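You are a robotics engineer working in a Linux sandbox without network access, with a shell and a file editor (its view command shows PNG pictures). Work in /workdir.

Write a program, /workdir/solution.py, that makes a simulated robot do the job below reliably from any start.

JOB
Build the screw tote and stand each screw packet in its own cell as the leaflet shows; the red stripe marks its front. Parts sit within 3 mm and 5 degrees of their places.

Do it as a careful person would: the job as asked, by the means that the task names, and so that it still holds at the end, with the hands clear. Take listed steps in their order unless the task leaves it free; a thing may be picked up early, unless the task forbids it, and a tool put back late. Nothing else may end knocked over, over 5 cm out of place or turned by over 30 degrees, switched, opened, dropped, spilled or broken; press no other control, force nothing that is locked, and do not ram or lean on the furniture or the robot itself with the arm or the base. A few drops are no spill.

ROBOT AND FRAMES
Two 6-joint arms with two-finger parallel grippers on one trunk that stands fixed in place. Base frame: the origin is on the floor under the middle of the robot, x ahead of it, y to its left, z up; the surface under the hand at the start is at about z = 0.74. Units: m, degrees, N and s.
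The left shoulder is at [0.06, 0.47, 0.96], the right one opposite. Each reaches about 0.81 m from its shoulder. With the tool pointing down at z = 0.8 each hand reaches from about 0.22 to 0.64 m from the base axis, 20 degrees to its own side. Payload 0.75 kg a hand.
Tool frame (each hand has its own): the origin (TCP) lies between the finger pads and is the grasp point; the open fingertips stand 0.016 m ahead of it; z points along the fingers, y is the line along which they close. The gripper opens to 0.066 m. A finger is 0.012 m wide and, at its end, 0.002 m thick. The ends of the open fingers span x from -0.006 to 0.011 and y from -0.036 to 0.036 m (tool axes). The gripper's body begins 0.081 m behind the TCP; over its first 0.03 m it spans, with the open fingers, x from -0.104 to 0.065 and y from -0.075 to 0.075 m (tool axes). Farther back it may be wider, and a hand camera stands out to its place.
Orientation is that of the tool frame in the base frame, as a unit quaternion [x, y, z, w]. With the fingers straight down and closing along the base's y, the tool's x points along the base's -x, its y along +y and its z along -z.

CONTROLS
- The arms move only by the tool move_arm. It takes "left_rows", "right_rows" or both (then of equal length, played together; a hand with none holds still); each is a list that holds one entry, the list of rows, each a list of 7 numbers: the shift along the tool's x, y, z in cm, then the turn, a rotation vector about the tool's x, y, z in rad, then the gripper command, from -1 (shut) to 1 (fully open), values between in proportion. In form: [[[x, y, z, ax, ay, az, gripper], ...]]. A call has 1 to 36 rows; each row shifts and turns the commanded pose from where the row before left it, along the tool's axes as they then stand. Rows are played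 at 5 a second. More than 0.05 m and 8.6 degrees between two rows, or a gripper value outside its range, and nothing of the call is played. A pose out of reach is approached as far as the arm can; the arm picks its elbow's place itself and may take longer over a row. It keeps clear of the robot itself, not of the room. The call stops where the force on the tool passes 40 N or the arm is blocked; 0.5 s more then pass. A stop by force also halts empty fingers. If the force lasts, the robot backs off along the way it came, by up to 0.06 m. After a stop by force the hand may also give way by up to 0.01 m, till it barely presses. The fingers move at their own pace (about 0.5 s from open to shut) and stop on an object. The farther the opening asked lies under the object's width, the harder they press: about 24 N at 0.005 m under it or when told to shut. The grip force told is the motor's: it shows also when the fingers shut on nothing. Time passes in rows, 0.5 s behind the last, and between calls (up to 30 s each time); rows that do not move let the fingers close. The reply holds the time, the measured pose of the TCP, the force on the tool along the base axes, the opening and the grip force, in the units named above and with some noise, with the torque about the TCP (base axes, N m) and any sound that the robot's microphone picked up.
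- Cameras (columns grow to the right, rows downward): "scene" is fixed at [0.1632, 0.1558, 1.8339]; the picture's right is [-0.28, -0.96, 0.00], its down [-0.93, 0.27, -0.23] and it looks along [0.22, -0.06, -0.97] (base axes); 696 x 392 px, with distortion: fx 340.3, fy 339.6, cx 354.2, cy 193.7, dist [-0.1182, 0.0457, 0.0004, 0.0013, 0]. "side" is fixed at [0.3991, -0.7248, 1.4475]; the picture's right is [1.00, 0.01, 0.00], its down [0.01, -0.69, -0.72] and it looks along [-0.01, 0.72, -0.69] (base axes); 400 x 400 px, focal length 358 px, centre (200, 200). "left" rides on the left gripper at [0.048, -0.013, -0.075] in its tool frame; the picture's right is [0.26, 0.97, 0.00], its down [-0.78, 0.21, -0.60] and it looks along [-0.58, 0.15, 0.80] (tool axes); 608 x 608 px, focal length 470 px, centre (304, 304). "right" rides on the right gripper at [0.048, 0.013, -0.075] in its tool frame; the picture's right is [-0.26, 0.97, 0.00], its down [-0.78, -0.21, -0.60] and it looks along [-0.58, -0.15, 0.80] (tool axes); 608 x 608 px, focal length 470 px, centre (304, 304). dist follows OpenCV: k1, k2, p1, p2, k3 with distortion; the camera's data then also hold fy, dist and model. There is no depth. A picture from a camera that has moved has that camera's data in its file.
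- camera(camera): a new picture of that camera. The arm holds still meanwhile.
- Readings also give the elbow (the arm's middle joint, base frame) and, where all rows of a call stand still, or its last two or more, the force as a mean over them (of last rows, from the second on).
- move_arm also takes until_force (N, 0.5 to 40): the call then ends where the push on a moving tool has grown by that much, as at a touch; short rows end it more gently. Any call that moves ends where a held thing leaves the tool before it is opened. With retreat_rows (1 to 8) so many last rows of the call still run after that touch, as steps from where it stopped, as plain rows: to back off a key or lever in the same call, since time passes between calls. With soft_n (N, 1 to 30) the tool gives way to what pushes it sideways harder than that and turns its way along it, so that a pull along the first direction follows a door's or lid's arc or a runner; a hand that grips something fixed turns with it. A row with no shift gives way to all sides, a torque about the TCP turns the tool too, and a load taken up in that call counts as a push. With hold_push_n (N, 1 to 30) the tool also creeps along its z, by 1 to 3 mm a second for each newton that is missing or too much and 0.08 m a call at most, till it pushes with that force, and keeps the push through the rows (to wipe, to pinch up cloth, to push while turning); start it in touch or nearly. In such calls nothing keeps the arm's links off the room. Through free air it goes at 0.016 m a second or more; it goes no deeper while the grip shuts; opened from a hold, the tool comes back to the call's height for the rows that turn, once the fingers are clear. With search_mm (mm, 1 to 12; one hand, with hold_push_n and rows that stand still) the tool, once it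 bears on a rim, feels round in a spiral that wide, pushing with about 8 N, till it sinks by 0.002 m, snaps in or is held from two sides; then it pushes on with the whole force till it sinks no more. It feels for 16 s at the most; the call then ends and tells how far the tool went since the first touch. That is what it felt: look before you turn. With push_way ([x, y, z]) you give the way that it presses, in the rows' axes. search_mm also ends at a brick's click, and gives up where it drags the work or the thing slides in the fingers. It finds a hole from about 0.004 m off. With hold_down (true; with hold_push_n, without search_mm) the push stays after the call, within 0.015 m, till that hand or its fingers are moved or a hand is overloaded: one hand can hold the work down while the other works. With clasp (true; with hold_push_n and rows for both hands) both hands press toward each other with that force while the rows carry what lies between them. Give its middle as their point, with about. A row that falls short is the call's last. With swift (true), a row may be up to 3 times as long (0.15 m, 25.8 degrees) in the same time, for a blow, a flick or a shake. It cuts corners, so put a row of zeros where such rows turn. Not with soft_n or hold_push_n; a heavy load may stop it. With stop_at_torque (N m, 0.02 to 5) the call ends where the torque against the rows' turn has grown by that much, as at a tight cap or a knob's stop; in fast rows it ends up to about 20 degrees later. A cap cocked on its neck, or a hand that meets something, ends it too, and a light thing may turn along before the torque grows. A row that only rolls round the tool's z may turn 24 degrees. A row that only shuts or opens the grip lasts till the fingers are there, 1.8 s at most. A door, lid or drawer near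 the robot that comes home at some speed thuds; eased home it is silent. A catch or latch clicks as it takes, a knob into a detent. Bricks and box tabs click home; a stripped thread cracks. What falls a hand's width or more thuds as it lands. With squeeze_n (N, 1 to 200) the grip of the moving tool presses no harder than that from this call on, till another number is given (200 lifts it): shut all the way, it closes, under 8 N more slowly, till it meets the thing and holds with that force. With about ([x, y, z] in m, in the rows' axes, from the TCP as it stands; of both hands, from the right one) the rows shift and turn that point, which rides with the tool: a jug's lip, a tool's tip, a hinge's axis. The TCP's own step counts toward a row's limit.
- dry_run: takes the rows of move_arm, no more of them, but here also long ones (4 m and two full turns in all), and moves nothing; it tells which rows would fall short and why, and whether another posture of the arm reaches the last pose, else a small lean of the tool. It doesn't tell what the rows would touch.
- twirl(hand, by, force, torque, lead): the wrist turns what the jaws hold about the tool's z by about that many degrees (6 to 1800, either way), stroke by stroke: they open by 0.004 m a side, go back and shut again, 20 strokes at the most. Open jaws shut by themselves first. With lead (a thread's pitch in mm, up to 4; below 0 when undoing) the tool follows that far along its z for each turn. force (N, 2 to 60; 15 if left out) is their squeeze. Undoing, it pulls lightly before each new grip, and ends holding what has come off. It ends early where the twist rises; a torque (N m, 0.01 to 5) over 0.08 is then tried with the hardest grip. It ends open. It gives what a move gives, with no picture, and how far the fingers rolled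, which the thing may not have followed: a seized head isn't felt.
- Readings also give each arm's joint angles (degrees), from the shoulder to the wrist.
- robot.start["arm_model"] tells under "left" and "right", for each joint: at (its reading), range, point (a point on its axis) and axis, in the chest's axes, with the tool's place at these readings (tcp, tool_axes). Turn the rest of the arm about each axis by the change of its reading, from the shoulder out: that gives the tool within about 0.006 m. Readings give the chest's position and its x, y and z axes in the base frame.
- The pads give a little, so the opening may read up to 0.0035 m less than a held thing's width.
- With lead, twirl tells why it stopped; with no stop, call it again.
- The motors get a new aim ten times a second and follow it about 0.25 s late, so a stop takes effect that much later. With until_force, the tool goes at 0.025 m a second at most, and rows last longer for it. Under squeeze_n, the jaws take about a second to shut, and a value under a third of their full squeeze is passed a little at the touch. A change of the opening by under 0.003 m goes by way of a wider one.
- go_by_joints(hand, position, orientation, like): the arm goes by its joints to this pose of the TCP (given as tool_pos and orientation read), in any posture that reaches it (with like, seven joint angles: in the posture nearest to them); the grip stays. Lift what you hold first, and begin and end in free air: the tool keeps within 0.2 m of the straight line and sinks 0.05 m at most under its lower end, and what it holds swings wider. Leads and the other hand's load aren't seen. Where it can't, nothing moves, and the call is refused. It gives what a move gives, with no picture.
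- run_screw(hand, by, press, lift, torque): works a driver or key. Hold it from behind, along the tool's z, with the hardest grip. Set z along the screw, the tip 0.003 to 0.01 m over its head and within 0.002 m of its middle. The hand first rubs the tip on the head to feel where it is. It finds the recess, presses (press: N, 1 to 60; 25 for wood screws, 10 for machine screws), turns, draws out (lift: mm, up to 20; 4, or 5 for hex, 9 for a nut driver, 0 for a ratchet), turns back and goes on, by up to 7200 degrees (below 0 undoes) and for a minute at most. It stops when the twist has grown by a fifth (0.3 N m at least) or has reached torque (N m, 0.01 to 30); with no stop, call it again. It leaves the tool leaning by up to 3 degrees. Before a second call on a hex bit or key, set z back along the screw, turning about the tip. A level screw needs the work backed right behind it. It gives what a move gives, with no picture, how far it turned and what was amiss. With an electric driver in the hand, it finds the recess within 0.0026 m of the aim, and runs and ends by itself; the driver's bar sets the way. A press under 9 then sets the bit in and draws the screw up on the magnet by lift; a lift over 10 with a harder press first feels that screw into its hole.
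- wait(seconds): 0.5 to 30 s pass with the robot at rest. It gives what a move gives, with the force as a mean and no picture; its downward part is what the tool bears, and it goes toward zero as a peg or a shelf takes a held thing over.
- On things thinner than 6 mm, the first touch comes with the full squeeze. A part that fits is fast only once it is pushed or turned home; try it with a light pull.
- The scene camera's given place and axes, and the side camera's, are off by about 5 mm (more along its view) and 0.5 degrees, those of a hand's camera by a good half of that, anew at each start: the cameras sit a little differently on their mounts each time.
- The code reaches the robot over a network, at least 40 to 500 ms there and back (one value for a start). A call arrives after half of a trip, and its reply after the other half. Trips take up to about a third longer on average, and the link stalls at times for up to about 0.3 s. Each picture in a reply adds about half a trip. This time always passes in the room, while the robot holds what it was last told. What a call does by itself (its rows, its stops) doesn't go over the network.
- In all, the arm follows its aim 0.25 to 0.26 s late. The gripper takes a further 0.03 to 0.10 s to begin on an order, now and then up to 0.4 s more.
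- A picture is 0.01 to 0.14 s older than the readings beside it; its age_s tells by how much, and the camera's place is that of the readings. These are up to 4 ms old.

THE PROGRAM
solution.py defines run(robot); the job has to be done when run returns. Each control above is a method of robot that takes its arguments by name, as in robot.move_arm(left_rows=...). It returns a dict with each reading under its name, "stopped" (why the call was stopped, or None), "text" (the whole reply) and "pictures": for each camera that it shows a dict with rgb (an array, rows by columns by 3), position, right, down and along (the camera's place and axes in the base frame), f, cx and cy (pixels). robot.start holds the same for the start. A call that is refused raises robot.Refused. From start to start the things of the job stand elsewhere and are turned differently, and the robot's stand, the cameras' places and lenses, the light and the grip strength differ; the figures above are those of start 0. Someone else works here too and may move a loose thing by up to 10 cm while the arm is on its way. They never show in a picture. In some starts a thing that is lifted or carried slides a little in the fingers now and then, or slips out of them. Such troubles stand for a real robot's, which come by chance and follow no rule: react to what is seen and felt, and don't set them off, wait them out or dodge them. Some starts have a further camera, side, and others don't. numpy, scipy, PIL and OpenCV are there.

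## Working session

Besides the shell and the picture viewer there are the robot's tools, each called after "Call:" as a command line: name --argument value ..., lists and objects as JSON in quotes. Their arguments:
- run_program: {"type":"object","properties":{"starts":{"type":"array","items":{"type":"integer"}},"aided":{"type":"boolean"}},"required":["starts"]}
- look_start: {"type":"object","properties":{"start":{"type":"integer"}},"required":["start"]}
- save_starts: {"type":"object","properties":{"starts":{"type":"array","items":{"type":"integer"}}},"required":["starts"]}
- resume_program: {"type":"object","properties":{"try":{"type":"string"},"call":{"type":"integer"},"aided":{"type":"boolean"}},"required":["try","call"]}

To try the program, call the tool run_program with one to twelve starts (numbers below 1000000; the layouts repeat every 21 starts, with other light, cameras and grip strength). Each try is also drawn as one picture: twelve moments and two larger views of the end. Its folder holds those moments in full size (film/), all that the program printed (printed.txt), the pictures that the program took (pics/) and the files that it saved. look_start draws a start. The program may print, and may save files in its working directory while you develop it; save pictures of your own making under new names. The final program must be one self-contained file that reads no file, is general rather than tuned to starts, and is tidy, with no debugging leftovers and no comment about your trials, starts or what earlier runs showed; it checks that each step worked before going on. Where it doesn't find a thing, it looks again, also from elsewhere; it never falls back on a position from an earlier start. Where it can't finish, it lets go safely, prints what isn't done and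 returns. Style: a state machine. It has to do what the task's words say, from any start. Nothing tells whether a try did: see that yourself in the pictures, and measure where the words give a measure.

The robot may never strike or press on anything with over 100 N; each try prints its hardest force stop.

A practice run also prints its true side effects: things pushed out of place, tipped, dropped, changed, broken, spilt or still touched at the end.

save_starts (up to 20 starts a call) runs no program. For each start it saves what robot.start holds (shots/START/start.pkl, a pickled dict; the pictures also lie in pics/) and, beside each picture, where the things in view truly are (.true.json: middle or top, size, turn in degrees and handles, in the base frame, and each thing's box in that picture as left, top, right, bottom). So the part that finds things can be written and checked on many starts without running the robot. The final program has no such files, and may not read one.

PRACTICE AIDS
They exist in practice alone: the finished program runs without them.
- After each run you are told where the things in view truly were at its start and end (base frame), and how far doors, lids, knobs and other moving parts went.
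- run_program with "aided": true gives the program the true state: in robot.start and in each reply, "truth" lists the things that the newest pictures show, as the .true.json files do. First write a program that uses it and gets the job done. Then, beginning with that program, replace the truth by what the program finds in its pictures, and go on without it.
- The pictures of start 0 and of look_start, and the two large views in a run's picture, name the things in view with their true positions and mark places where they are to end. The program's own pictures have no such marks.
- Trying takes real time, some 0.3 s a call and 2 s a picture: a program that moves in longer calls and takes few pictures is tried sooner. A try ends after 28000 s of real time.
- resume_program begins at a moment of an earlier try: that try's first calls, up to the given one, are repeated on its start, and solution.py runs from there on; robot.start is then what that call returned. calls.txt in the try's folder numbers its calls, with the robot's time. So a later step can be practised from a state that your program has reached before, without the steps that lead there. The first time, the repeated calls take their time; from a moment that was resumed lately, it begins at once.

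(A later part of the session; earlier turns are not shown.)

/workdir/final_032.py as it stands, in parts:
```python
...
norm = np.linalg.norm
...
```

Call:
run_program --starts '[200036,200038,200039,200040,200041,200042,200043,200046,200047,200049,200056,200058]'

```text
start 200036: the program ran to its end; ended at 2070 s after 1132 calls; force stops 0; side effects: none; picture: runs/032_start200036/film.png
truly, at the start (base frame, m): tote floor middle [0.47, 0.242, 0.749], turned -89.0 degrees; grooved corner post middle [0.462, 0.055, 0.778], turned 127.0 degrees; grooved corner post middle [0.28, 0.221, 0.778], turned 36.0 degrees; grooved corner post middle [0.348, 0.201, 0.784], turned -89.0 degrees; grooved corner post middle [0.602, 0.132, 0.778], turned 169.0 degrees; long side board middle [0.339, 0.506, 0.77], turned -74.0 degrees; short end board middle [0.416, 0.528, 0.77], turned -74.0 degrees; notched divider middle [0.493, 0.549, 0.774], turned -74.0 degrees; cap rail middle [0.259, 0.329, 0.748], turned -87.0 degrees; long side board middle [0.378, 0.517, 0.77], turned -74.0 degrees; short end board middle [0.455, 0.538, 0.77], turned -74.0 degrees; notched divider middle [0.532, 0.56, 0.774], turned -74.0 degrees; cap rail middle [0.353, 0.039, 0.748], turned 164.0 degrees; handle board middle [0.571, 0.571, 0.806], turned -74.0 degrees; red screw packet middle [0.457, -0.045, 0.773], turned 6.0 degrees; yellow screw packet middle [0.555, -0.006, 0.773], turned 5.0 degrees
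truly, at the end (base frame, m): tote floor middle [0.467, 0.033, 0.749], turned -93.0 degrees; grooved corner post middle [0.535, 0.136, 0.782], turned -3.0 degrees; grooved corner post middle [0.522, -0.077, 0.782], turned -93.0 degrees; grooved corner post middle [0.399, -0.07, 0.782], turned 177.0 degrees; grooved corner post middle [0.411, 0.143, 0.782], turned 87.0 degrees; long side board middle [0.404, 0.037, 0.78], turned -93.0 degrees; short end board middle [0.473, 0.14, 0.78], turned -3.0 degrees; notched divider middle [0.469, 0.066, 0.775], turned -3.0 degrees; cap rail middle [0.473, 0.141, 0.811], turned -3.0 degrees; long side board middle [0.529, 0.03, 0.78], turned -93.0 degrees; short end board middle [0.46, -0.074, 0.78], turned 177.0 degrees; notched divider middle [0.465, 0.0, 0.774], turned -3.0 degrees; cap rail middle [0.46, -0.075, 0.811], turned -3.0 degrees; handle board middle [0.467, 0.034, 0.816], turned -93.0 degrees; red screw packet middle [0.444, 0.1, 0.791], turned -93.0 degrees; yellow screw packet middle [0.438, 0.034, 0.791], turned 86.0 degrees
Setback: the orange packet has moved.
Setback: the orange packet is not where it was seen.
Setback: the left arm stopped: stopped in row 9 (left hand): the held thing left the tool; the commanded pose is now the measured one.
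The tote is built and filled.

start 200038: the program ran to its end; ended at 1845 s after 937 calls; force stops 0; side effects: none; picture: runs/032_start200038/film.png
truly, at the start (base frame, m): tote floor middle [0.533, 0.004, 0.749], turned -94.0 degrees; grooved corner post middle [0.669, -0.098, 0.778], turned 45.0 degrees; grooved corner post middle [0.383, 0.192, 0.778], turned 41.0 degrees; grooved corner post middle [0.353, 0.092, 0.778], turned 47.0 degrees; grooved corner post middle [0.582, -0.205, 0.778], turned 173.0 degrees; long side board middle [0.394, 0.354, 0.77], turned -106.0 degrees; short end board middle [0.471, 0.331, 0.77], turned -106.0 degrees; notched divider middle [0.548, 0.309, 0.774], turned -106.0 degrees; cap rail middle [0.314, 0.39, 0.748], turned 74.0 degrees; long side board middle [0.433, 0.342, 0.77], turned -106.0 degrees; short end board middle [0.51, 0.32, 0.77], turned -106.0 degrees; notched divider middle [0.586, 0.298, 0.774], turned -106.0 degrees; cap rail middle [0.471, -0.364, 0.748], turned 176.0 degrees; handle board middle [0.625, 0.286, 0.806], turned -106.0 degrees; red screw packet middle [0.332, -0.122, 0.773], turned 126.0 degrees; yellow screw packet middle [0.587, -0.295, 0.773], turned 23.0 degrees
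truly, at the end (base frame, m): tote floor middle [0.518, 0.008, 0.749], turned -90.0 degrees; grooved corner post middle [0.579, -0.1, 0.782], turned -90.0 degrees; grooved corner post middle [0.457, 0.115, 0.782], turned 90.0 degrees; grooved corner post middle [0.581, 0.115, 0.782], turned 0.0 degrees; grooved corner post middle [0.455, -0.099, 0.782], turned 180.0 degrees; long side board middle [0.58, 0.007, 0.78], turned 89.0 degrees; short end board middle [0.519, 0.115, 0.78], turned 0.0 degrees; notched divider middle [0.518, 0.041, 0.774], turned 0.0 degrees; cap rail middle [0.519, 0.116, 0.811], turned 0.0 degrees; long side board middle [0.456, 0.008, 0.78], turned 89.0 degrees; short end board middle [0.516, -0.1, 0.78], turned 180.0 degrees; notched divider middle [0.518, -0.025, 0.774], turned 0.0 degrees; cap rail middle [0.518, -0.1, 0.811], turned 180.0 degrees; handle board middle [0.519, 0.007, 0.816], turned 90.0 degrees; red screw packet middle [0.491, 0.073, 0.791], turned -90.0 degrees; yellow screw packet middle [0.491, 0.008, 0.791], turned -91.0 degrees
The tote is built and filled.

start 200039: the program ran to its end; ended at 1986 s after 998 calls; force stops 0; side effects: none; picture: runs/032_start200039/film.png
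truly, at the start (base frame, m): tote floor middle [0.478, -0.007, 0.749], turned -91.0 degrees; grooved corner post middle [0.347, 0.122, 0.784], turned -94.0 degrees; grooved corner post middle [0.552, 0.172, 0.778], turned -105.0 degrees; grooved corner post middle [0.267, 0.103, 0.778], turned 4.0 degrees; grooved corner post middle [0.592, -0.183, 0.778], turned -69.0 degrees; long side board middle [0.347, 0.294, 0.77], turned -79.0 degrees; short end board middle [0.426, 0.308, 0.77], turned -79.0 degrees; notched divider middle [0.504, 0.323, 0.774], turned -79.0 degrees; cap rail middle [0.228, 0.084, 0.748], turned -89.0 degrees; long side board middle [0.386, 0.301, 0.77], turned -79.0 degrees; short end board middle [0.465, 0.316, 0.77], turned -79.0 degrees; notched divider middle [0.543, 0.33, 0.774], turned -79.0 degrees; cap rail middle [0.23, -0.094, 0.748], turned 99.0 degrees; handle board middle [0.583, 0.338, 0.806], turned -79.0 degrees; red screw packet middle [0.297, -0.38, 0.773], turned -172.0 degrees; yellow screw packet middle [0.48, -0.475, 0.773], turned 141.0 degrees
truly, at the end (base frame, m): tote floor middle [0.464, 0.016, 0.749], turned -90.0 degrees; grooved corner post middle [0.401, -0.091, 0.782], turned 180.0 degrees; grooved corner post middle [0.403, 0.124, 0.782], turned 90.0 degrees; grooved corner post middle [0.527, 0.123, 0.782], turned 0.0 degrees; grooved corner post middle [0.525, -0.092, 0.782], turned -90.0 degrees; long side board middle [0.402, 0.017, 0.78], turned -90.0 degrees; short end board middle [0.464, 0.123, 0.78], turned 0.0 degrees; notched divider middle [0.464, 0.049, 0.774], turned 0.0 degrees; cap rail middle [0.464, 0.124, 0.811], turned 0.0 degrees; long side board middle [0.526, 0.016, 0.78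], turned -90.0 degrees; short end board middle [0.463, -0.091, 0.78], turned 0.0 degrees; notched divider middle [0.463, -0.017, 0.774], turned 179.0 degrees; cap rail middle [0.463, -0.092, 0.811], turned -1.0 degrees; handle board middle [0.463, 0.015, 0.816], turned -91.0 degrees; red screw packet middle [0.436, 0.083, 0.791], turned 90.0 degrees; yellow screw packet middle [0.436, 0.016, 0.791], turned -90.0 degrees
Setback: the right arm stopped: stopped in row 7 (right hand): the held thing left the tool; the commanded pose is now the measured one.
The tote is built and filled.

start 200040: the program ran to its end; ended at 2182 s after 1058 calls; force stops 0; side effects: none; picture: runs/032_start200040/film.png
truly, at the start (base frame, m): tote floor middle [0.552, 0.105, 0.749], turned 89.0 degrees; grooved corner post middle [0.344, 0.022, 0.778], turned -71.0 degrees; grooved corner post middle [0.52, 0.285, 0.778], turned 63.0 degrees; grooved corner post middle [0.486, -0.151, 0.778], turned 11.0 degrees; grooved corner post middle [0.358, -0.096, 0.778], turned 6.0 degrees; long side board middle [0.398, 0.426, 0.77], turned -102.0 degrees; short end board middle [0.476, 0.409, 0.77], turned -102.0 degrees; notched divider middle [0.554, 0.392, 0.774], turned -102.0 degrees; cap rail middle [0.323, 0.137, 0.748], turned 94.0 degrees; long side board middle [0.437, 0.418, 0.77], turned -102.0 degrees; short end board middle [0.515, 0.401, 0.77], turned -102.0 degrees; notched divider middle [0.593, 0.384, 0.774], turned -102.0 degrees; cap rail middle [0.54, -0.241, 0.748], turned -79.0 degrees; handle board middle [0.632, 0.375, 0.806], turned -102.0 degrees; red screw packet middle [0.45, -0.227, 0.773], turned 179.0 degrees; yellow screw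 packet middle [0.681, -0.382, 0.773], turned 61.0 degrees
truly, at the end (base frame, m): tote floor middle [0.521, 0.021, 0.749], turned 91.0 degrees; grooved corner post middle [0.458, 0.128, 0.782], turned 90.0 degrees; grooved corner post middle [0.582, 0.129, 0.782], turned 1.0 degrees; grooved corner post middle [0.584, -0.085, 0.782], turned -89.0 degrees; grooved corner post middle [0.46, -0.086, 0.782], turned -179.0 degrees; long side board middle [0.582, 0.022, 0.78], turned 91.0 degrees; short end board middle [0.519, 0.129, 0.78], turned -179.0 degrees; notched divider middle [0.52, 0.054, 0.774], turned -179.0 degrees; cap rail middle [0.519, 0.129, 0.811], turned -179.0 degrees; long side board middle [0.458, 0.021, 0.78], turned 91.0 degrees; short end board middle [0.521, -0.086, 0.78], turned -179.0 degrees; notched divider middle [0.521, -0.012, 0.774], turned 1.0 degrees; cap rail middle [0.522, -0.086, 0.811], turned 1.0 degrees; handle board middle [0.52, 0.022, 0.816], turned -89.0 degrees; red screw packet middle [0.549, -0.045, 0.791], turned -89.0 degrees; yellow screw packet middle [0.548, 0.022, 0.791], turned 91.0 degrees
Setback: the fingers have not got the rail.
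Setback: the green packet has moved.
Setback: the holder has moved.
The tote is built and filled.

start 200041: the program ran to its end; ended at 1941 s after 1032 calls; force stops 0; side effects: none; picture: runs/032_start200041/film.png
truly, at the start (base frame, m): tote floor middle [0.498, 0.04, 0.749], turned -91.0 degrees; grooved corner post middle [0.293, 0.201, 0.778], turned 33.0 degrees; grooved corner post middle [0.381, -0.209, 0.778], turned 16.0 degrees; grooved corner post middle [0.344, -0.028, 0.784], turned -84.0 degrees; grooved corner post middle [0.291, 0.138, 0.778], turned -154.0 degrees; long side board middle [0.363, 0.353, 0.77], turned -105.0 degrees; short end board middle [0.44, 0.332, 0.77], turned -105.0 degrees; notched divider middle [0.518, 0.311, 0.774], turned -105.0 degrees; cap rail middle [0.241, 0.05, 0.748], turned 87.0 degrees; long side board middle [0.402, 0.342, 0.77], turned -105.0 degrees; short end board middle [0.479, 0.321, 0.77], turned -105.0 degrees; notched divider middle [0.556, 0.301, 0.774], turned -105.0 degrees; cap rail middle [0.283, -0.045, 0.748], turned -90.0 degrees; handle board middle [0.595, 0.29, 0.806], turned -105.0 degrees; red screw packet middle [0.306, -0.369, 0.773], turned 97.0 degrees; yellow screw packet middle [0.48, -0.412, 0.773], turned -31.0 degrees
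truly, at the end (base frame, m): tote floor middle [0.468, 0.037, 0.749], turned -90.0 degrees; grooved corner post middle [0.406, 0.144, 0.782], turned 90.0 degrees; grooved corner post middle [0.406, -0.07, 0.782], turned -180.0 degrees; grooved corner post middle [0.53, -0.07, 0.782], turned -90.0 degrees; grooved corner post middle [0.53, 0.144, 0.782], turned 0.0 degrees; long side board middle [0.53, 0.038, 0.78], turned -90.0 degrees; short end board middle [0.467, 0.144, 0.78], turned 0.0 degrees; notched divider middle [0.468, 0.07, 0.774], turned 0.0 degrees; cap rail middle [0.469, -0.071, 0.811], turned -180.0 degrees; long side board middle [0.405, 0.038, 0.78], turned -90.0 degrees; short end board middle [0.467, -0.07, 0.78], turned 0.0 degrees; notched divider middle [0.468, 0.004, 0.774], turned 0.0 degrees; cap rail middle [0.468, 0.145, 0.811], turned -180.0 degrees; handle board middle [0.467, 0.036, 0.816], turned -90.0 degrees; red screw packet middle [0.441, 0.105, 0.791], turned -90.0 degrees; yellow screw packet middle [0.44, 0.037, 0.791], turned 90.0 degrees
Setback: the right arm stopped: stopped in row 8 (right hand): the held thing left the tool; the commanded pose is now the measured one.
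The tote is built and filled.

start 200042: the program ran to its end; ended at 2042 s after 946 calls; force stops 0; side effects: none; picture: runs/032_start200042/film.png
truly, at the start (base frame, m): tote floor middle [0.532, 0.029, 0.749], turned -90.0 degrees; grooved corner post middle [0.323, 0.257, 0.778], turned -120.0 degrees; grooved corner post middle [0.347, -0.201, 0.778], turned 70.0 degrees; grooved corner post middle [0.393, -0.147, 0.778], turned -178.0 degrees; grooved corner post middle [0.539, -0.168, 0.778], turned -57.0 degrees; long side board middle [0.387, 0.275, 0.77], turned -86.0 degrees; short end board middle [0.467, 0.28, 0.77], turned -86.0 degrees; notched divider middle [0.547, 0.286, 0.774], turned -86.0 degrees; cap rail middle [0.314, 0.147, 0.748], turned 98.0 degrees; long side board middle [0.427, 0.277, 0.77], turned -86.0 degrees; short end board middle [0.507, 0.283, 0.77], turned -86.0 degrees; notched divider middle [0.587, 0.288, 0.774], turned -86.0 degrees; cap rail middle [0.315, -0.097, 0.748], turned -83.0 degrees; handle board middle [0.627, 0.291, 0.806], turned -86.0 degrees; red screw packet middle [0.543, -0.26, 0.773], turned -48.0 degrees; yellow screw packet middle [0.468, -0.249, 0.773], turned -98.0 degrees
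truly, at the end (base frame, m): tote floor middle [0.522, 0.003, 0.749], turned -92.0 degrees; grooved corner post middle [0.463, 0.112, 0.782], turned 88.0 degrees; grooved corner post middle [0.457, -0.102, 0.782], turned 178.0 degrees; grooved corner post middle [0.587, 0.109, 0.782], turned -2.0 degrees; grooved corner post middle [0.581, -0.106, 0.782], turned -92.0 degrees; long side board middle [0.459, 0.006, 0.78], turned -92.0 degrees; short end board middle [0.524, 0.11, 0.78], turned -1.0 degrees; notched divider middle [0.522, 0.036, 0.774], turned -1.0 degrees; cap rail middle [0.525, 0.111, 0.811], turned 179.0 degrees; long side board middle [0.584, 0.002, 0.78], turned 89.0 degrees; short end board middle [0.519, -0.104, 0.78], turned 178.0 degrees; notched divider middle [0.521, -0.03, 0.774], turned -2.0 degrees; cap rail middle [0.519, -0.105, 0.811], turned -2.0 degrees; handle board middle [0.522, 0.003, 0.816], turned -91.0 degrees; red screw packet middle [0.494, 0.072, 0.791], turned -92.0 degrees; yellow screw packet middle [0.493, 0.004, 0.791], turned 88.0 degrees
The tote is built and filled.

start 200043: the program ran to its end; ended at 1988 s after 1124 calls; force stops 0; side effects: none; picture: runs/032_start200043/film.png
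truly, at the start (base frame, m): tote floor middle [0.583, 0.104, 0.749], turned -92.0 degrees; grooved corner post middle [0.315, 0.345, 0.778], turned 115.0 degrees; grooved corner post middle [0.323, -0.191, 0.778], turned -139.0 degrees; grooved corner post middle [0.468, -0.076, 0.778], turned -171.0 degrees; grooved corner post middle [0.454, 0.029, 0.778], turned -45.0 degrees; long side board middle [0.408, 0.386, 0.77], turned -82.0 degrees; short end board middle [0.487, 0.396, 0.77], turned -82.0 degrees; notched divider middle [0.567, 0.407, 0.774], turned -82.0 degrees; cap rail middle [0.321, 0.168, 0.748], turned -117.0 degrees; long side board middle [0.448, 0.391, 0.77], turned -82.0 degrees; short end board middle [0.527, 0.402, 0.77], turned -82.0 degrees; notched divider middle [0.606, 0.412, 0.774], turned -82.0 degrees; cap rail middle [0.464, 0.19, 0.748], turned -89.0 degrees; handle board middle [0.646, 0.418, 0.806], turned -82.0 degrees; red screw packet middle [0.373, -0.31, 0.773], turned 107.0 degrees; yellow screw packet middle [0.384, -0.21, 0.773], turned -116.0 degrees
truly, at the end (base frame, m): tote floor middle [0.517, 0.016, 0.749], turned -90.0 degrees; grooved corner post middle [0.454, 0.123, 0.782], turned 90.0 degrees; grooved corner post middle [0.454, -0.091, 0.782], turned -180.0 degrees; grooved corner post middle [0.578, -0.091, 0.782], turned -90.0 degrees; grooved corner post middle [0.578, 0.124, 0.782], turned 0.0 degrees; long side board middle [0.454, 0.016, 0.78], turned -90.0 degrees; short end board middle [0.516, 0.124, 0.78], turned 0.0 degrees; notched divider middle [0.516, 0.049, 0.774], turned 0.0 degrees; cap rail middle [0.517, 0.123, 0.811], turned 0.0 degrees; long side board middle [0.578, 0.017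, 0.78], turned -90.0 degrees; short end board middle [0.517, -0.091, 0.78], turned 0.0 degrees; notched divider middle [0.516, -0.017, 0.774], turned 0.0 degrees; cap rail middle [0.516, -0.091, 0.811], turned -180.0 degrees; handle board middle [0.516, 0.017, 0.816], turned -90.0 degrees; red screw packet middle [0.488, 0.083, 0.791], turned 90.0 degrees; yellow screw packet middle [0.488, 0.017, 0.791], turned -90.0 degrees
Setback: the left arm stopped: stopped in row 5 (left hand): the held thing left the tool; the commanded pose is now the measured one.
Setback: the right arm stopped: stopped in row 9 (right hand): the held thing left the tool; the commanded pose is now the measured one.
Setback: the right arm stopped: stopped in row 9 (right hand): the held thing left the tool; the commanded pose is now the measured one.
Setback: the purple packet is not where it was seen.
The tote is built and filled.

start 200046: the program ran to its end; ended at 1906 s after 967 calls; force stops 0; side effects: none; picture: runs/032_start200046/film.png
truly, at the start (base frame, m): tote floor middle [0.514, 0.067, 0.749], turned -91.0 degrees; grooved corner post middle [0.297, 0.346, 0.778], turned -127.0 degrees; grooved corner post middle [0.374, -0.128, 0.778], turned -45.0 degrees; grooved corner post middle [0.506, -0.138, 0.778], turned -160.0 degrees; grooved corner post middle [0.446, -0.192, 0.778], turned -165.0 degrees; long side board middle [0.378, 0.306, 0.77], turned -62.0 degrees; short end board middle [0.449, 0.343, 0.77], turned -62.0 degrees; notched divider middle [0.519, 0.381, 0.774], turned -62.0 degrees; cap rail middle [0.264, 0.212, 0.748], turned -92.0 degrees; long side board middle [0.413, 0.324, 0.77], turned -62.0 degrees; short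 end board middle [0.484, 0.362, 0.77], turned -62.0 degrees; notched divider middle [0.555, 0.399, 0.774], turned -62.0 degrees; cap rail middle [0.28, -0.015, 0.748], turned -99.0 degrees; handle board middle [0.59, 0.418, 0.806], turned -62.0 degrees; red screw packet middle [0.603, -0.125, 0.773], turned -74.0 degrees; yellow screw packet middle [0.409, -0.382, 0.773], turned 177.0 degrees
truly, at the end (base frame, m): tote floor middle [0.47, 0.016, 0.749], turned -89.0 degrees; grooved corner post middle [0.529, 0.124, 0.782], turned 1.0 degrees; grooved corner post middle [0.405, 0.122, 0.782], turned 91.0 degrees; grooved corner post middle [0.41, -0.093, 0.782], turned -179.0 degrees; grooved corner post middle [0.534, -0.09, 0.782], turned -89.0 degrees; long side board middle [0.407, 0.016, 0.78], turned 91.0 degrees; short end board middle [0.467, 0.124, 0.78], turned 1.0 degrees; notched divider middle [0.469, 0.049, 0.774], turned 1.0 degrees; cap rail middle [0.468, 0.124, 0.811], turned 1.0 degrees; long side board middle [0.531, 0.018, 0.78], turned -89.0 degrees; short end board middle [0.471, -0.091, 0.78], turned -179.0 degrees; notched divider middle [0.471, -0.017, 0.774], turned -179.0 degrees; cap rail middle [0.472, -0.092, 0.811], turned 1.0 degrees; handle board middle [0.47, 0.016, 0.816], turned -89.0 degrees; red screw packet middle [0.44, 0.082, 0.791], turned -89.0 degrees; yellow screw packet middle [0.442, 0.016, 0.791], turned 91.0 degrees
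Setback: the right arm stopped: stopped in row 9 (right hand): the held thing left the tool; the commanded pose is now the measured one.
Setback: the right arm stopped: stopped in row 8 (right hand): the held thing left the tool; the commanded pose is now the measured one.
The tote is built and filled.

start 200047: the program ran to its end; ended at 2065 s after 1032 calls; force stops 0; side effects: none; picture: runs/032_start200047/film.png
truly, at the start (base frame, m): tote floor middle [0.491, 0.053, 0.749], turned -84.0 degrees; grooved corner post middle [0.43, 0.304, 0.778], turned 85.0 degrees; grooved corner post middle [0.35, 0.122, 0.784], turned -91.0 degrees; grooved corner post middle [0.567, -0.152, 0.778], turned 63.0 degrees; grooved corner post middle [0.396, -0.174, 0.778], turned 82.0 degrees; long side board middle [0.318, 0.406, 0.77], turned -85.0 degrees; short end board middle [0.398, 0.412, 0.77], turned -85.0 degrees; notched divider middle [0.478, 0.418, 0.774], turned -85.0 degrees; cap rail middle [0.261, 0.166, 0.748], turned -92.0 degrees; long side board middle [0.358, 0.409, 0.77], turned -85.0 degrees; short end board middle [0.438, 0.415, 0.77], turned -85.0 degrees; notched divider middle [0.518, 0.421, 0.774], turned -85.0 degrees; cap rail middle [0.297, -0.08, 0.748], turned 31.0 degrees; handle board middle [0.557, 0.425, 0.806], turned -85.0 degrees; red screw packet middle [0.628, -0.131, 0.773], turned 62.0 degrees; yellow screw packet middle [0.488, -0.131, 0.773], turned -52.0 degrees
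truly, at the end (base frame, m): tote floor middle [0.469, 0.028, 0.749], turned -90.0 degrees; grooved corner post middle [0.531, 0.135, 0.782], turned 0.0 degrees; grooved corner post middle [0.407, 0.135, 0.782], turned 90.0 degrees; grooved corner post middle [0.531, -0.079, 0.782], turned -90.0 degrees; grooved corner post middle [0.407, -0.078, 0.782], turned 180.0 degrees; long side board middle [0.407, 0.029, 0.78], turned 90.0 degrees; short end board middle [0.469, 0.135, 0.78], turned 0.0 degrees; notched divider middle [0.47, 0.061, 0.774], turned 0.0 degrees; cap rail middle [0.47, 0.136, 0.811], turned -180.0 degrees; long side board middle [0.531, 0.029, 0.78], turned -90.0 degrees; short end board middle [0.469, -0.079, 0.78], turned 180.0 degrees; notched divider middle [0.469, -0.005, 0.774], turned 0.0 degrees; cap rail middle [0.468, -0.079, 0.811], turned 180.0 degrees; handle board middle [0.469, 0.028, 0.816], turned 89.0 degrees; red screw packet middle [0.442, 0.095, 0.791], turned 90.0 degrees; yellow screw packet middle [0.441, 0.028, 0.791], turned -90.0 degrees
Setback: the right arm stopped: stopped in row 7 (right hand): the held thing left the tool; the commanded pose is now the measured one.
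The tote is built and filled.

start 200049: the program ran to its end; ended at 1998 s after 1032 calls; force stops 0; side effects: none; picture: runs/032_start200049/film.png
truly, at the start (base frame, m): tote floor middle [0.593, 0.099, 0.749], turned -90.0 degrees; grooved corner post middle [0.713, 0.279, 0.778], turned -13.0 degrees; grooved corner post middle [0.368, 0.326, 0.778], turned 57.0 degrees; grooved corner post middle [0.542, 0.285, 0.778], turned -36.0 degrees; grooved corner post middle [0.454, 0.26, 0.778], turned 174.0 degrees; long side board middle [0.42, 0.408, 0.77], turned -96.0 degrees; short end board middle [0.5, 0.399, 0.77], turned -96.0 degrees; notched divider middle [0.579, 0.391, 0.774], turned -96.0 degrees; cap rail middle [0.364, 0.187, 0.748], turned -70.0 degrees; long side board middle [0.46, 0.403, 0.77], turned -96.0 degrees; short end board middle [0.54, 0.395, 0.77], turned -96.0 degrees; notched divider middle [0.619, 0.386, 0.774], turned -96.0 degrees; cap rail middle [0.399, -0.042, 0.748], turned -88.0 degrees; handle board middle [0.659, 0.382, 0.806], turned -96.0 degrees; red screw packet middle [0.414, -0.186, 0.773], turned 173.0 degrees; yellow screw packet middle [0.502, -0.168, 0.773], turned 12.0 degrees
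truly, at the end (base frame, m): tote floor middle [0.571, 0.019, 0.749], turned -91.0 degrees; grooved corner post middle [0.63, -0.089, 0.782], turned -91.0 degrees; grooved corner post middle [0.506, -0.087, 0.782], turned 179.0 degrees; grooved corner post middle [0.635, 0.125, 0.782], turned -1.0 degrees; grooved corner post middle [0.511, 0.127, 0.782], turned 89.0 degrees; long side board middle [0.633, 0.018, 0.78], turned 89.0 degrees; short end board middle [0.573, 0.126, 0.78], turned -1.0 degrees; notched divider middle [0.572, 0.052, 0.774], turned -1.0 degrees; cap rail middle [0.574, 0.127, 0.811], turned 179.0 degrees; long side board middle [0.509, 0.021, 0.78], turned -91.0 degrees; short end board middle [0.568, -0.088, 0.78], turned -1.0 degrees; notched divider middle [0.57, -0.014, 0.774], turned 179.0 degrees; cap rail middle [0.569, -0.089, 0.811], turned 179.0 degrees; handle board middle [0.571, 0.018, 0.816], turned 89.0 degrees; red screw packet middle [0.544, 0.087, 0.791], turned 88.0 degrees; yellow screw packet middle [0.544, 0.02, 0.791], turned -92.0 degrees
Setback: the fingers do not get around the handle.
Setback: the left arm stopped: stopped in row 27 (left hand): the held thing left the tool; the commanded pose is now the measured one.
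The tote is built and filled.

start 200056: the program ran to its end; ended at 2041 s after 1116 calls; force stops 0; side effects: none; picture: runs/032_start200056/film.png
truly, at the start (base frame, m): tote floor middle [0.578, 0.113, 0.749], turned -101.0 degrees; grooved corner post middle [0.384, -0.053, 0.778], turned -92.0 degrees; grooved corner post middle [0.392, 0.26, 0.778], turned -41.0 degrees; grooved corner post middle [0.344, -0.245, 0.778], turned 163.0 degrees; grooved corner post middle [0.398, 0.027, 0.784], turned -89.0 degrees; long side board middle [0.401, 0.446, 0.77], turned -97.0 degrees; short end board middle [0.48, 0.437, 0.77], turned -97.0 degrees; notched divider middle [0.56, 0.427, 0.774], turned -97.0 degrees; cap rail middle [0.318, 0.18, 0.748], turned 110.0 degrees; long side board middle [0.44, 0.441, 0.77], turned -97.0 degrees; short end board middle [0.52, 0.432, 0.77], turned -97.0 degrees; notched divider middle [0.599, 0.423, 0.774], turned -97.0 degrees; cap rail middle [0.327, -0.026, 0.748], turned -106.0 degrees; handle board middle [0.639, 0.418, 0.806], turned -97.0 degrees; red screw packet middle [0.441, -0.25, 0.773], turned -14.0 degrees; yellow screw packet middle [0.615, -0.264, 0.773], turned 159.0 degrees
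truly, at the end (base frame, m): tote floor middle [0.514, 0.028, 0.749], turned -91.0 degrees; grooved corner post middle [0.574, -0.08, 0.782], turned -91.0 degrees; grooved corner post middle [0.453, 0.136, 0.782], turned 89.0 degrees; grooved corner post middle [0.45, -0.078, 0.782], turned 179.0 degrees; grooved corner post middle [0.577, 0.135, 0.782], turned -1.0 degrees; long side board middle [0.451, 0.03, 0.78], turned -91.0 degrees; short end board middle [0.515, 0.136, 0.78], turned -1.0 degrees; notched divider middle [0.514, 0.061, 0.774], turned -1.0 degrees; cap rail middle [0.515, 0.136, 0.811], turned -1.0 degrees; long side board middle [0.576, 0.028, 0.78], turned -91.0 degrees; short end board middle [0.512, -0.079, 0.78], turned 179.0 degrees; notched divider middle [0.513, -0.005, 0.774], turned -1.0 degrees; cap rail middle [0.512, -0.08, 0.811], turned -1.0 degrees; handle board middle [0.513, 0.028, 0.816], turned -90.0 degrees; red screw packet middle [0.485, 0.094, 0.791], turned 91.0 degrees; yellow screw packet middle [0.486, 0.028, 0.791], turned 90.0 degrees
Setback: the holder is not where it was seen.
Setback: not found: rail.
Setback: the holder is not where it was seen.
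Setback: the yellow packet has moved.
Setback: the yellow packet is not where it was seen.
The tote is built and filled.

start 200058: the program ran to its end; ended at 1694 s after 893 calls; force stops 0; side effects: none; picture: runs/032_start200058/film.png
truly, at the start (base frame, m): tote floor middle [0.44, 0.013, 0.749], turned -92.0 degrees; grooved corner post middle [0.37, 0.188, 0.778], turned 155.0 degrees; grooved corner post middle [0.315, -0.155, 0.778], turned 54.0 degrees; grooved corner post middle [0.561, -0.06, 0.778], turned -36.0 degrees; grooved corner post middle [0.478, -0.268, 0.778], turned 11.0 degrees; long side board middle [0.316, 0.32, 0.77], turned -87.0 degrees; short end board middle [0.396, 0.323, 0.77], turned -87.0 degrees; notched divider middle [0.476, 0.327, 0.774], turned -87.0 degrees; cap rail middle [0.238, 0.223, 0.748], turned -93.0 degrees; long side board middle [0.356, 0.322, 0.77], turned -87.0 degrees; short end board middle [0.436, 0.325, 0.77], turned -87.0 degrees; notched divider middle [0.516, 0.329, 0.774], turned -87.0 degrees; cap rail middle [0.217, -0.145, 0.748], turned -89.0 degrees; handle board middle [0.556, 0.331, 0.806], turned -87.0 degrees; red screw packet middle [0.307, -0.448, 0.773], turned -154.0 degrees; yellow screw packet middle [0.414, -0.401, 0.773], turned -83.0 degrees
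truly, at the end (base frame, m): tote floor middle [0.414, 0.017, 0.749], turned -89.0 degrees; grooved corner post middle [0.474, 0.126, 0.782], turned 1.0 degrees; grooved corner post middle [0.354, -0.091, 0.782], turned -179.0 degrees; grooved corner post middle [0.479, -0.088, 0.782], turned -89.0 degrees; grooved corner post middle [0.35, 0.123, 0.782], turned 91.0 degrees; long side board middle [0.352, 0.015, 0.78], turned -89.0 degrees; short end board middle [0.411, 0.124, 0.78], turned 1.0 degrees; notched divider middle [0.413, 0.05, 0.775], turned 1.0 degrees; cap rail middle [0.417, -0.09, 0.811], turned 1.0 degrees; long side board middle [0.476, 0.018, 0.78], turned -89.0 degrees; short end board middle [0.416, -0.09, 0.78], turned -179.0 degrees; notched divider middle [0.415, -0.016, 0.775], turned 1.0 degrees; cap rail middle [0.412, 0.125, 0.811], turned -179.0 degrees; handle board middle [0.414, 0.018, 0.816], turned -89.0 degrees; red screw packet middle [0.385, 0.083, 0.791], turned 91.0 degrees; yellow screw packet middle [0.387, 0.017, 0.791], turned 91.0 degrees
Setback: the right arm stopped: stopped in row 7 (right hand): the held thing left the tool; the commanded pose is now the measured one.
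The tote is built and filled.
```

```bash
cd /workdir && cat > tr2.py <<'EOF'
"""rows: name then (x y yaw) for floor, 4 posts, long, short, div, rail, long, short, div, rail, handle, red, yellow"""
import numpy as np,sys
from scipy.optimize import least_squares
K='floor post post post post long short div rail long short div rail handle red yellow'.split()
P=dict(floor=[(0,0)],post=[(a*107,b*62) for a in(-1,1) for b in(-1,1)],long=[(0,62),(0,-62)],short=[(107,0),(-107,0)],div=[(33,0),(-33,0)],rail=[(107,0),(-107,0)],handle=[(0,0)],red=[(-66.5,-28)],yellow=[(0,-28)])
for l in sys.stdin:
    n,*v=l.split();v=np.array(v,float).reshape(-1,3)
    def res(p):
        c,s=np.cos(np.radians(p[2])),np.sin(np.radians(p[2]));q=(v[:,:2]-p[:2])@np.array([[c,-s],[s,c]])
        return np.array([min((x-np.array(P[k])),key=np.linalg.norm) for x,k in zip(q,K)])
    p=least_squares(lambda p:res(p)[:5].ravel(),v[0]).x;d=np.linalg.norm(res(p),axis=1);a=np.abs((v[:,2]-p[2]+45)%90-45)
    print(n,'frame max %.1f mm'%d[:14].max(),'packets',d[14:].round(1),'max turn %.1f'%a.max())
EOF
python3 tr2.py <<'EOF'
36 467 33 -93 535 136 -3 522 -77 -93 399 -70 177 411 143 87 404 37 -93 473 140 -3 469 66 -3 473 141 -3 529 30 -93 460 -74 177 465 0 -3 460 -75 -3 467 34 -93 444 100 -93 438 34 86
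38 518 8 -90 579 -100 -90 457 115 90 581 115 0 455 -99 180 580 7 89 519 115 0 518 41 0 519 116 0 456 8 89 516 -100 180 518 -25 0 518 -100 180 519 7 90 491 73 -90 491 8 -91
39 464 16 -90 401 -91 180 403 124 90 527 123 0 525 -92 -90 402 17 -90 464 123 0 464 49 0 464 124 0 526 16 -90 463 -91 0 463 -17 179 463 -92 -1 463 15 -91 436 83 90 436 16 -90
40 521 21 91 458 128 90 582 129 1 584 -85 -89 460 -86 -179 582 22 91 519 129 -179 520 54 -179 519 129 -179 458 21 91 521 -86 -179 521 -12 1 522 -86 1 520 22 -89 549 -45 -89 548 22 91
41 468 37 -90 406 144 90 406 -70 -180 530 -70 -90 530 144 0 530 38 -90 467 144 0 468 70 0 469 -71 -180 405 38 -90 467 -70 0 468 4 0 468 145 -180 467 36 -90 441 105 -90 440 37 90
42 522 3 -92 463 112 88 457 -102 178 587 109 -2 581 -106 -92 459 6 -92 524 110 -1 522 36 -1 525 111 179 584 2 89 519 -104 178 521 -30 -2 519 -105 -2 522 3 -91 494 72 -92 493 4 88
43 517 16 -90 454 123 90 454 -91 -180 578 -91 -90 578 124 0 454 16 -90 516 124 0 516 49 0 517 123 0 578 17 -90 517 -91 0 516 -17 0 516 -91 -180 516 17 -90 488 83 90 488 17 -90
46 470 16 -89 529 124 1 405 122 91 410 -93 -179 534 -90 -89 407 16 91 467 124 1 469 49 1 468 124 1 531 18 -89 471 -91 -179 471 -17 -179 472 -92 1 470 16 -89 440 82 -89 442 16 91
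47 469 28 -90 531 135 0 407 135 90 531 -79 -90 407 -78 180 407 29 90 469 135 0 470 61 0 470 136 -180 531 29 -90 469 -79 180 469 -5 0 468 -79 180 469 28 89 442 95 90 441 28 -90
49 571 19 -91 630 -89 -91 506 -87 179 635 125 -1 511 127 89 633 18 89 573 126 -1 572 52 -1 574 127 179 509 21 -91 568 -88 -1 570 -14 179 569 -89 179 571 18 89 544 87 88 544 20 -92
56 514 28 -91 574 -80 -91 453 136 89 450 -78 179 577 135 -1 451 30 -91 515 136 -1 514 61 -1 515 136 -1 576 28 -91 512 -79 179 513 -5 -1 512 -80 -1 513 28 -90 485 94 91 486 28 90
58 414 17 -89 474 126 1 354 -91 -179 479 -88 -89 350 123 91 352 15 -89 411 124 1 413 50 1 417 -90 1 476 18 -89 416 -90 -179 415 -16 1 412 125 -179 414 18 -89 385 83 91 387 17 91
EOF
ls runs/032_start200036 runs/032_start200036/film; ls runs/032_start200036/pics | tail -8; cat runs/032_start200036/printed.txt | tail -8
```

```text
36 frame max 1.3 mm packets [1.6 1.1] max turn 0.7
38 frame max 1.4 mm packets [1.6 1. ] max turn 0.5
39 frame max 1.4 mm packets [0.6 0.3] max turn 0.5
40 frame max 1.2 mm packets [0.6 1.1] max turn 0.5
41 frame max 1.4 mm packets [1.8 0. ] max turn 0.0
42 frame max 1.5 mm packets [2.4 1. ] max turn 0.6
43 frame max 0.9 mm packets [0.4 0.9] max turn 0.1
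46 frame max 1.7 mm packets [0.4 0.9] max turn 0.3
47 frame max 1.2 mm packets [1.  0.2] max turn 0.9
49 frame max 1.5 mm packets [0.9 1.4] max turn 0.8
56 frame max 1.2 mm packets [1.8 0.7] max turn 1.8
58 frame max 1.1 mm packets [0.4 0.8] max turn 0.2
runs/032_start200036:
calls.txt
film
film.png
pics
printed.txt
solution.py

runs/032_start200036/film:
00_0s.png
01_110s.png
02_206s.png
03_455s.png
04_585s.png
05_796s.png
06_1010s.png
07_1258s.png
08_1420s.png
09_1589s.png
10_1749s.png
11_2070s.png
968_right.json
968_right.png
983_right.json
983_right.png
988_scene.json
988_scene.png
992_left.json
992_left.png
Setback: the orange packet has moved.
Setback: the orange packet is not where it was seen.
Setback: the left arm stopped: stopped in row 9 (left hand): the held thing left the tool; the commanded pose is now the measured one.
The tote is built and filled.
```

View /workdir/runs/032_start200043/film.png

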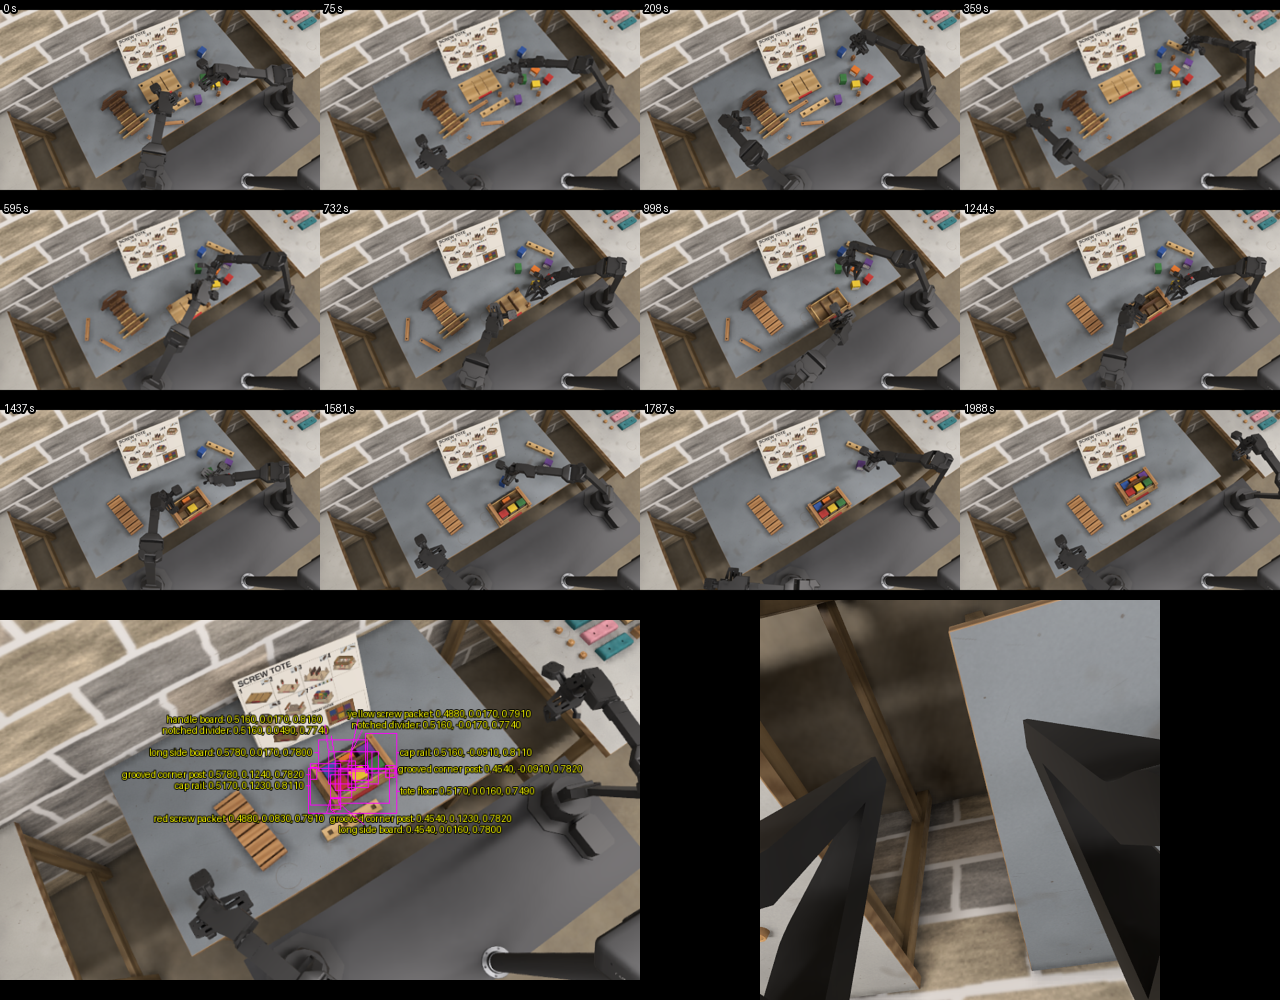

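```bash
cd /workdir && for d in runs/032_*; do echo $d $(ls $d/pics/*.png | wc -l) $(ls $d/pics/*.png | xargs -n1 basename | sort -n | tail -7 | tr '\n' ' '); done; tail -30 runs/032_start200036/calls.txt | cut -c1-100; cat runs/032_start200036/pics/992_left.json | head -c 700; cat dev.py; python3 -c "
from PIL import Image;import glob;print(Image.open(glob.glob('runs/032_start200036/film/11_*')[0]).size)"
```

```text
runs/032_start200036 253 1143_right.png 1155_right.png 1158_left.png 1161_left.png 1164_left.png 1167_left.png 1177_left.png
runs/032_start200038 215 953_left.png 963_left.png 966_left.png 969_right.png 972_left.png 976_right.png 985_right.png
runs/032_start200039 218 1011_right.png 1023_left.png 1026_left.png 1029_right.png 1032_left.png 1036_left.png 1047_left.png
runs/032_start200040 234 1063_right.png 1074_left.png 1078_left.png 1081_right.png 1084_left.png 1087_left.png 1102_left.png
runs/032_start200041 241 1047_right.png 1056_left.png 1059_left.png 1062_right.png 1065_left.png 1068_left.png 1082_left.png
runs/032_start200042 215 958_left.png 971_right.png 974_left.png 977_right.png 980_left.png 984_left.png 993_left.png
runs/032_start200043 245 1128_left.png 1141_right.png 1144_left.png 1147_left.png 1150_right.png 1153_right.png 1168_right.png
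runs/032_start200046 221 977_left.png 989_right.png 992_left.png 995_right.png 998_left.png 1001_left.png 1013_left.png
runs/032_start200047 233 1049_right.png 1058_left.png 1061_left.png 1064_right.png 1067_left.png 1070_left.png 1078_left.png
runs/032_start200049 230 1041_left.png 1050_left.png 1053_left.png 1056_right.png 1059_left.png 1062_left.png 1076_left.png
runs/032_start200056 265 1126_left.png 1138_left.png 1141_left.png 1144_right.png 1147_left.png 1151_left.png 1161_left.png
runs/032_start200058 208 905_right.png 915_left.png 918_left.png 921_right.png 924_left.png 927_right.png 938_right.png
1103 2006.1 s go_by_joints
1104 2006.2 s camera
1105 2012.7 s move_arm
1106 2013.5 s go_by_joints
1107 2013.5 s camera
1108 2017.6 s move_arm
1109 2018.4 s go_by_joints
1110 2018.5 s camera
1111 2025.4 s move_arm
1112 2026.2 s go_by_joints
1113 2026.3 s camera
1114 2034.8 s move_arm
1115 2035.6 s go_by_joints
1116 2035.6 s camera
1117 2036.8 s move_arm
1118 2038.7 s move_arm
1119 2040.5 s move_arm
1120 2041.7 s move_arm
1121 2042.9 s move_arm
1122 2044.4 s move_arm
1123 2046.4 s move_arm
1124 2053.8 s move_arm
1125 2054.6 s go_by_joints
1126 2054.6 s camera
1127 2056.4 s move_arm
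1128 2058.1 s move_arm
1129 2059.1 s move_arm
1130 2061.8 s move_arm
1131 2066.1 s move_arm
1132 2070.3 s move_arm
{"position": [0.446, 0.0982, 0.9461], "right": [0.2724, 0.9621, -0.0164], "down": [0.7803, -0.2108, 0.5888], "along": [0.5631, -0.1732, -0.8081], "f": 470.3, "cx": 304.0, "cy": 304.0, "age_s": 0.032}"""offline helpers: from dev import *"""
import glob,pickle,json,sys,time,types
import numpy as np,cv2
from mont import mont
def source(dev=False): return '\n\n'.join(open(f).read() for f in sorted(glob.glob('/workdir/src/[a-w]_*.py')))
S=types.ModuleType('sol');sys.modules['sol']=S
open('/tmp/sol.py','w').write(source()+'\n\n'+open('/workdir/src/x_draw.py').read());exec(compile(open('/tmp/sol.py').read(),'/tmp/sol.py','exec'),S.__dict__)
globals().update({k:v for k,v in S.__dict__.items() if not k.startswith('__')})
np.set_printoptions(linewidth=200,suppress=True,precision=2)
class Fake:
    class Refused(Exception): pass
    def __init__(s,start): s.start=start
import os
def picfile(run,n):
    """the picture taken by log call n"""
    calls=[l.split() for l in open(f'{run}/calls.txt')];k=sum(c[3]=='camera' for c in calls[:n-1+FIRST(run)])-sum(c[3]=='camera' for c in calls[:FIRST(run)])
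    fs=sorted((f for f in glob.glob(f'{run}/pics/*.png') if not os.path.basename(f).startswith('000')),key=lambda f:int(os.path.basename(f).split('_')[0]))
    return fs[k-1]
def FIRST(run): return 0
def snap(run,n):
    if not run.startswith('runs'): run=glob.glob(f'/workdir/runs/{run}*')[0]
    room,frame,pic=thaw(open(f'{run}/v{n:04d}.snap','rb').read())
    vs=sorted(glob.glob(f'{run}/v*.snap'));k=vs.index(f'{run}/v{n:04d}.snap')
    fs=sorted((f for f in glob.glob(f'{run}/pics/*.png')),key=lambda f:int(os.path.basename(f).split('_')[0]))
    pic['rgb']=cv2.imread(fs[k-len(vs)])[...,::-1].copy();return room,room.view(pic,frame)
def top(room,marks=(),name=None):
    im=np.full((560,1100,3),255,np.uint8);P=lambda p:np.c_[550-p[:,1]*700,660-p[:,0]*700].astype(np.int32)
    t=room.table;cv2.polylines(im,[cv2.convexHull(P(grid(t[:,0],t[:,1])))],True,(0,0,0))
    for a in room.arms:
        cv2.circle(im,tuple(map(int,P(a.shoulder[None])[0])),int(.595*700),(200,200,200))
        m,r=a.balls(a.joints,a.width)
        for c,k in zip(P(m),r): cv2.circle(im,tuple(map(int,c)),int(k*700),(230,230,230))
    C=dict(red=(0,0,255),orange=(0,128,255),yellow=(0,200,200),green=(0,160,0),blue=(255,0,0),purple=(200,0,160))
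    for sh,po in [(t.shape,t.pose) for t in room.present]+[room.leaflet]:
        for c in carry(po,sh.corners).reshape(-1,8,3): cv2.polylines(im,[cv2.convexHull(P(c))],True,C.get(sh.tint,(40,70,110)),1,cv2.LINE_AA)
    for c in P(np.array(marks).reshape(-1,3)): cv2.circle(im,tuple(map(int,c)),2,(0,0,0),-1)
    if name: cv2.imwrite(name,im)
    return im
import traceback as _T
sys.excepthook=lambda t,e,tb:print('EXC',repr(e)[:200],[f'{f.name}:{f.line[:70]}' for f in _T.extract_tb(tb)][-2:])
def job(run,n):
    """the last job snapshot at or before call n"""
    f=[f for f in sorted(glob.glob(f'/workdir/runs/{run}/s*.snap')) if int(os.path.basename(f)[1:5])<=n][-1];return thaw(open(f,'rb').read())
(640, 400)
```

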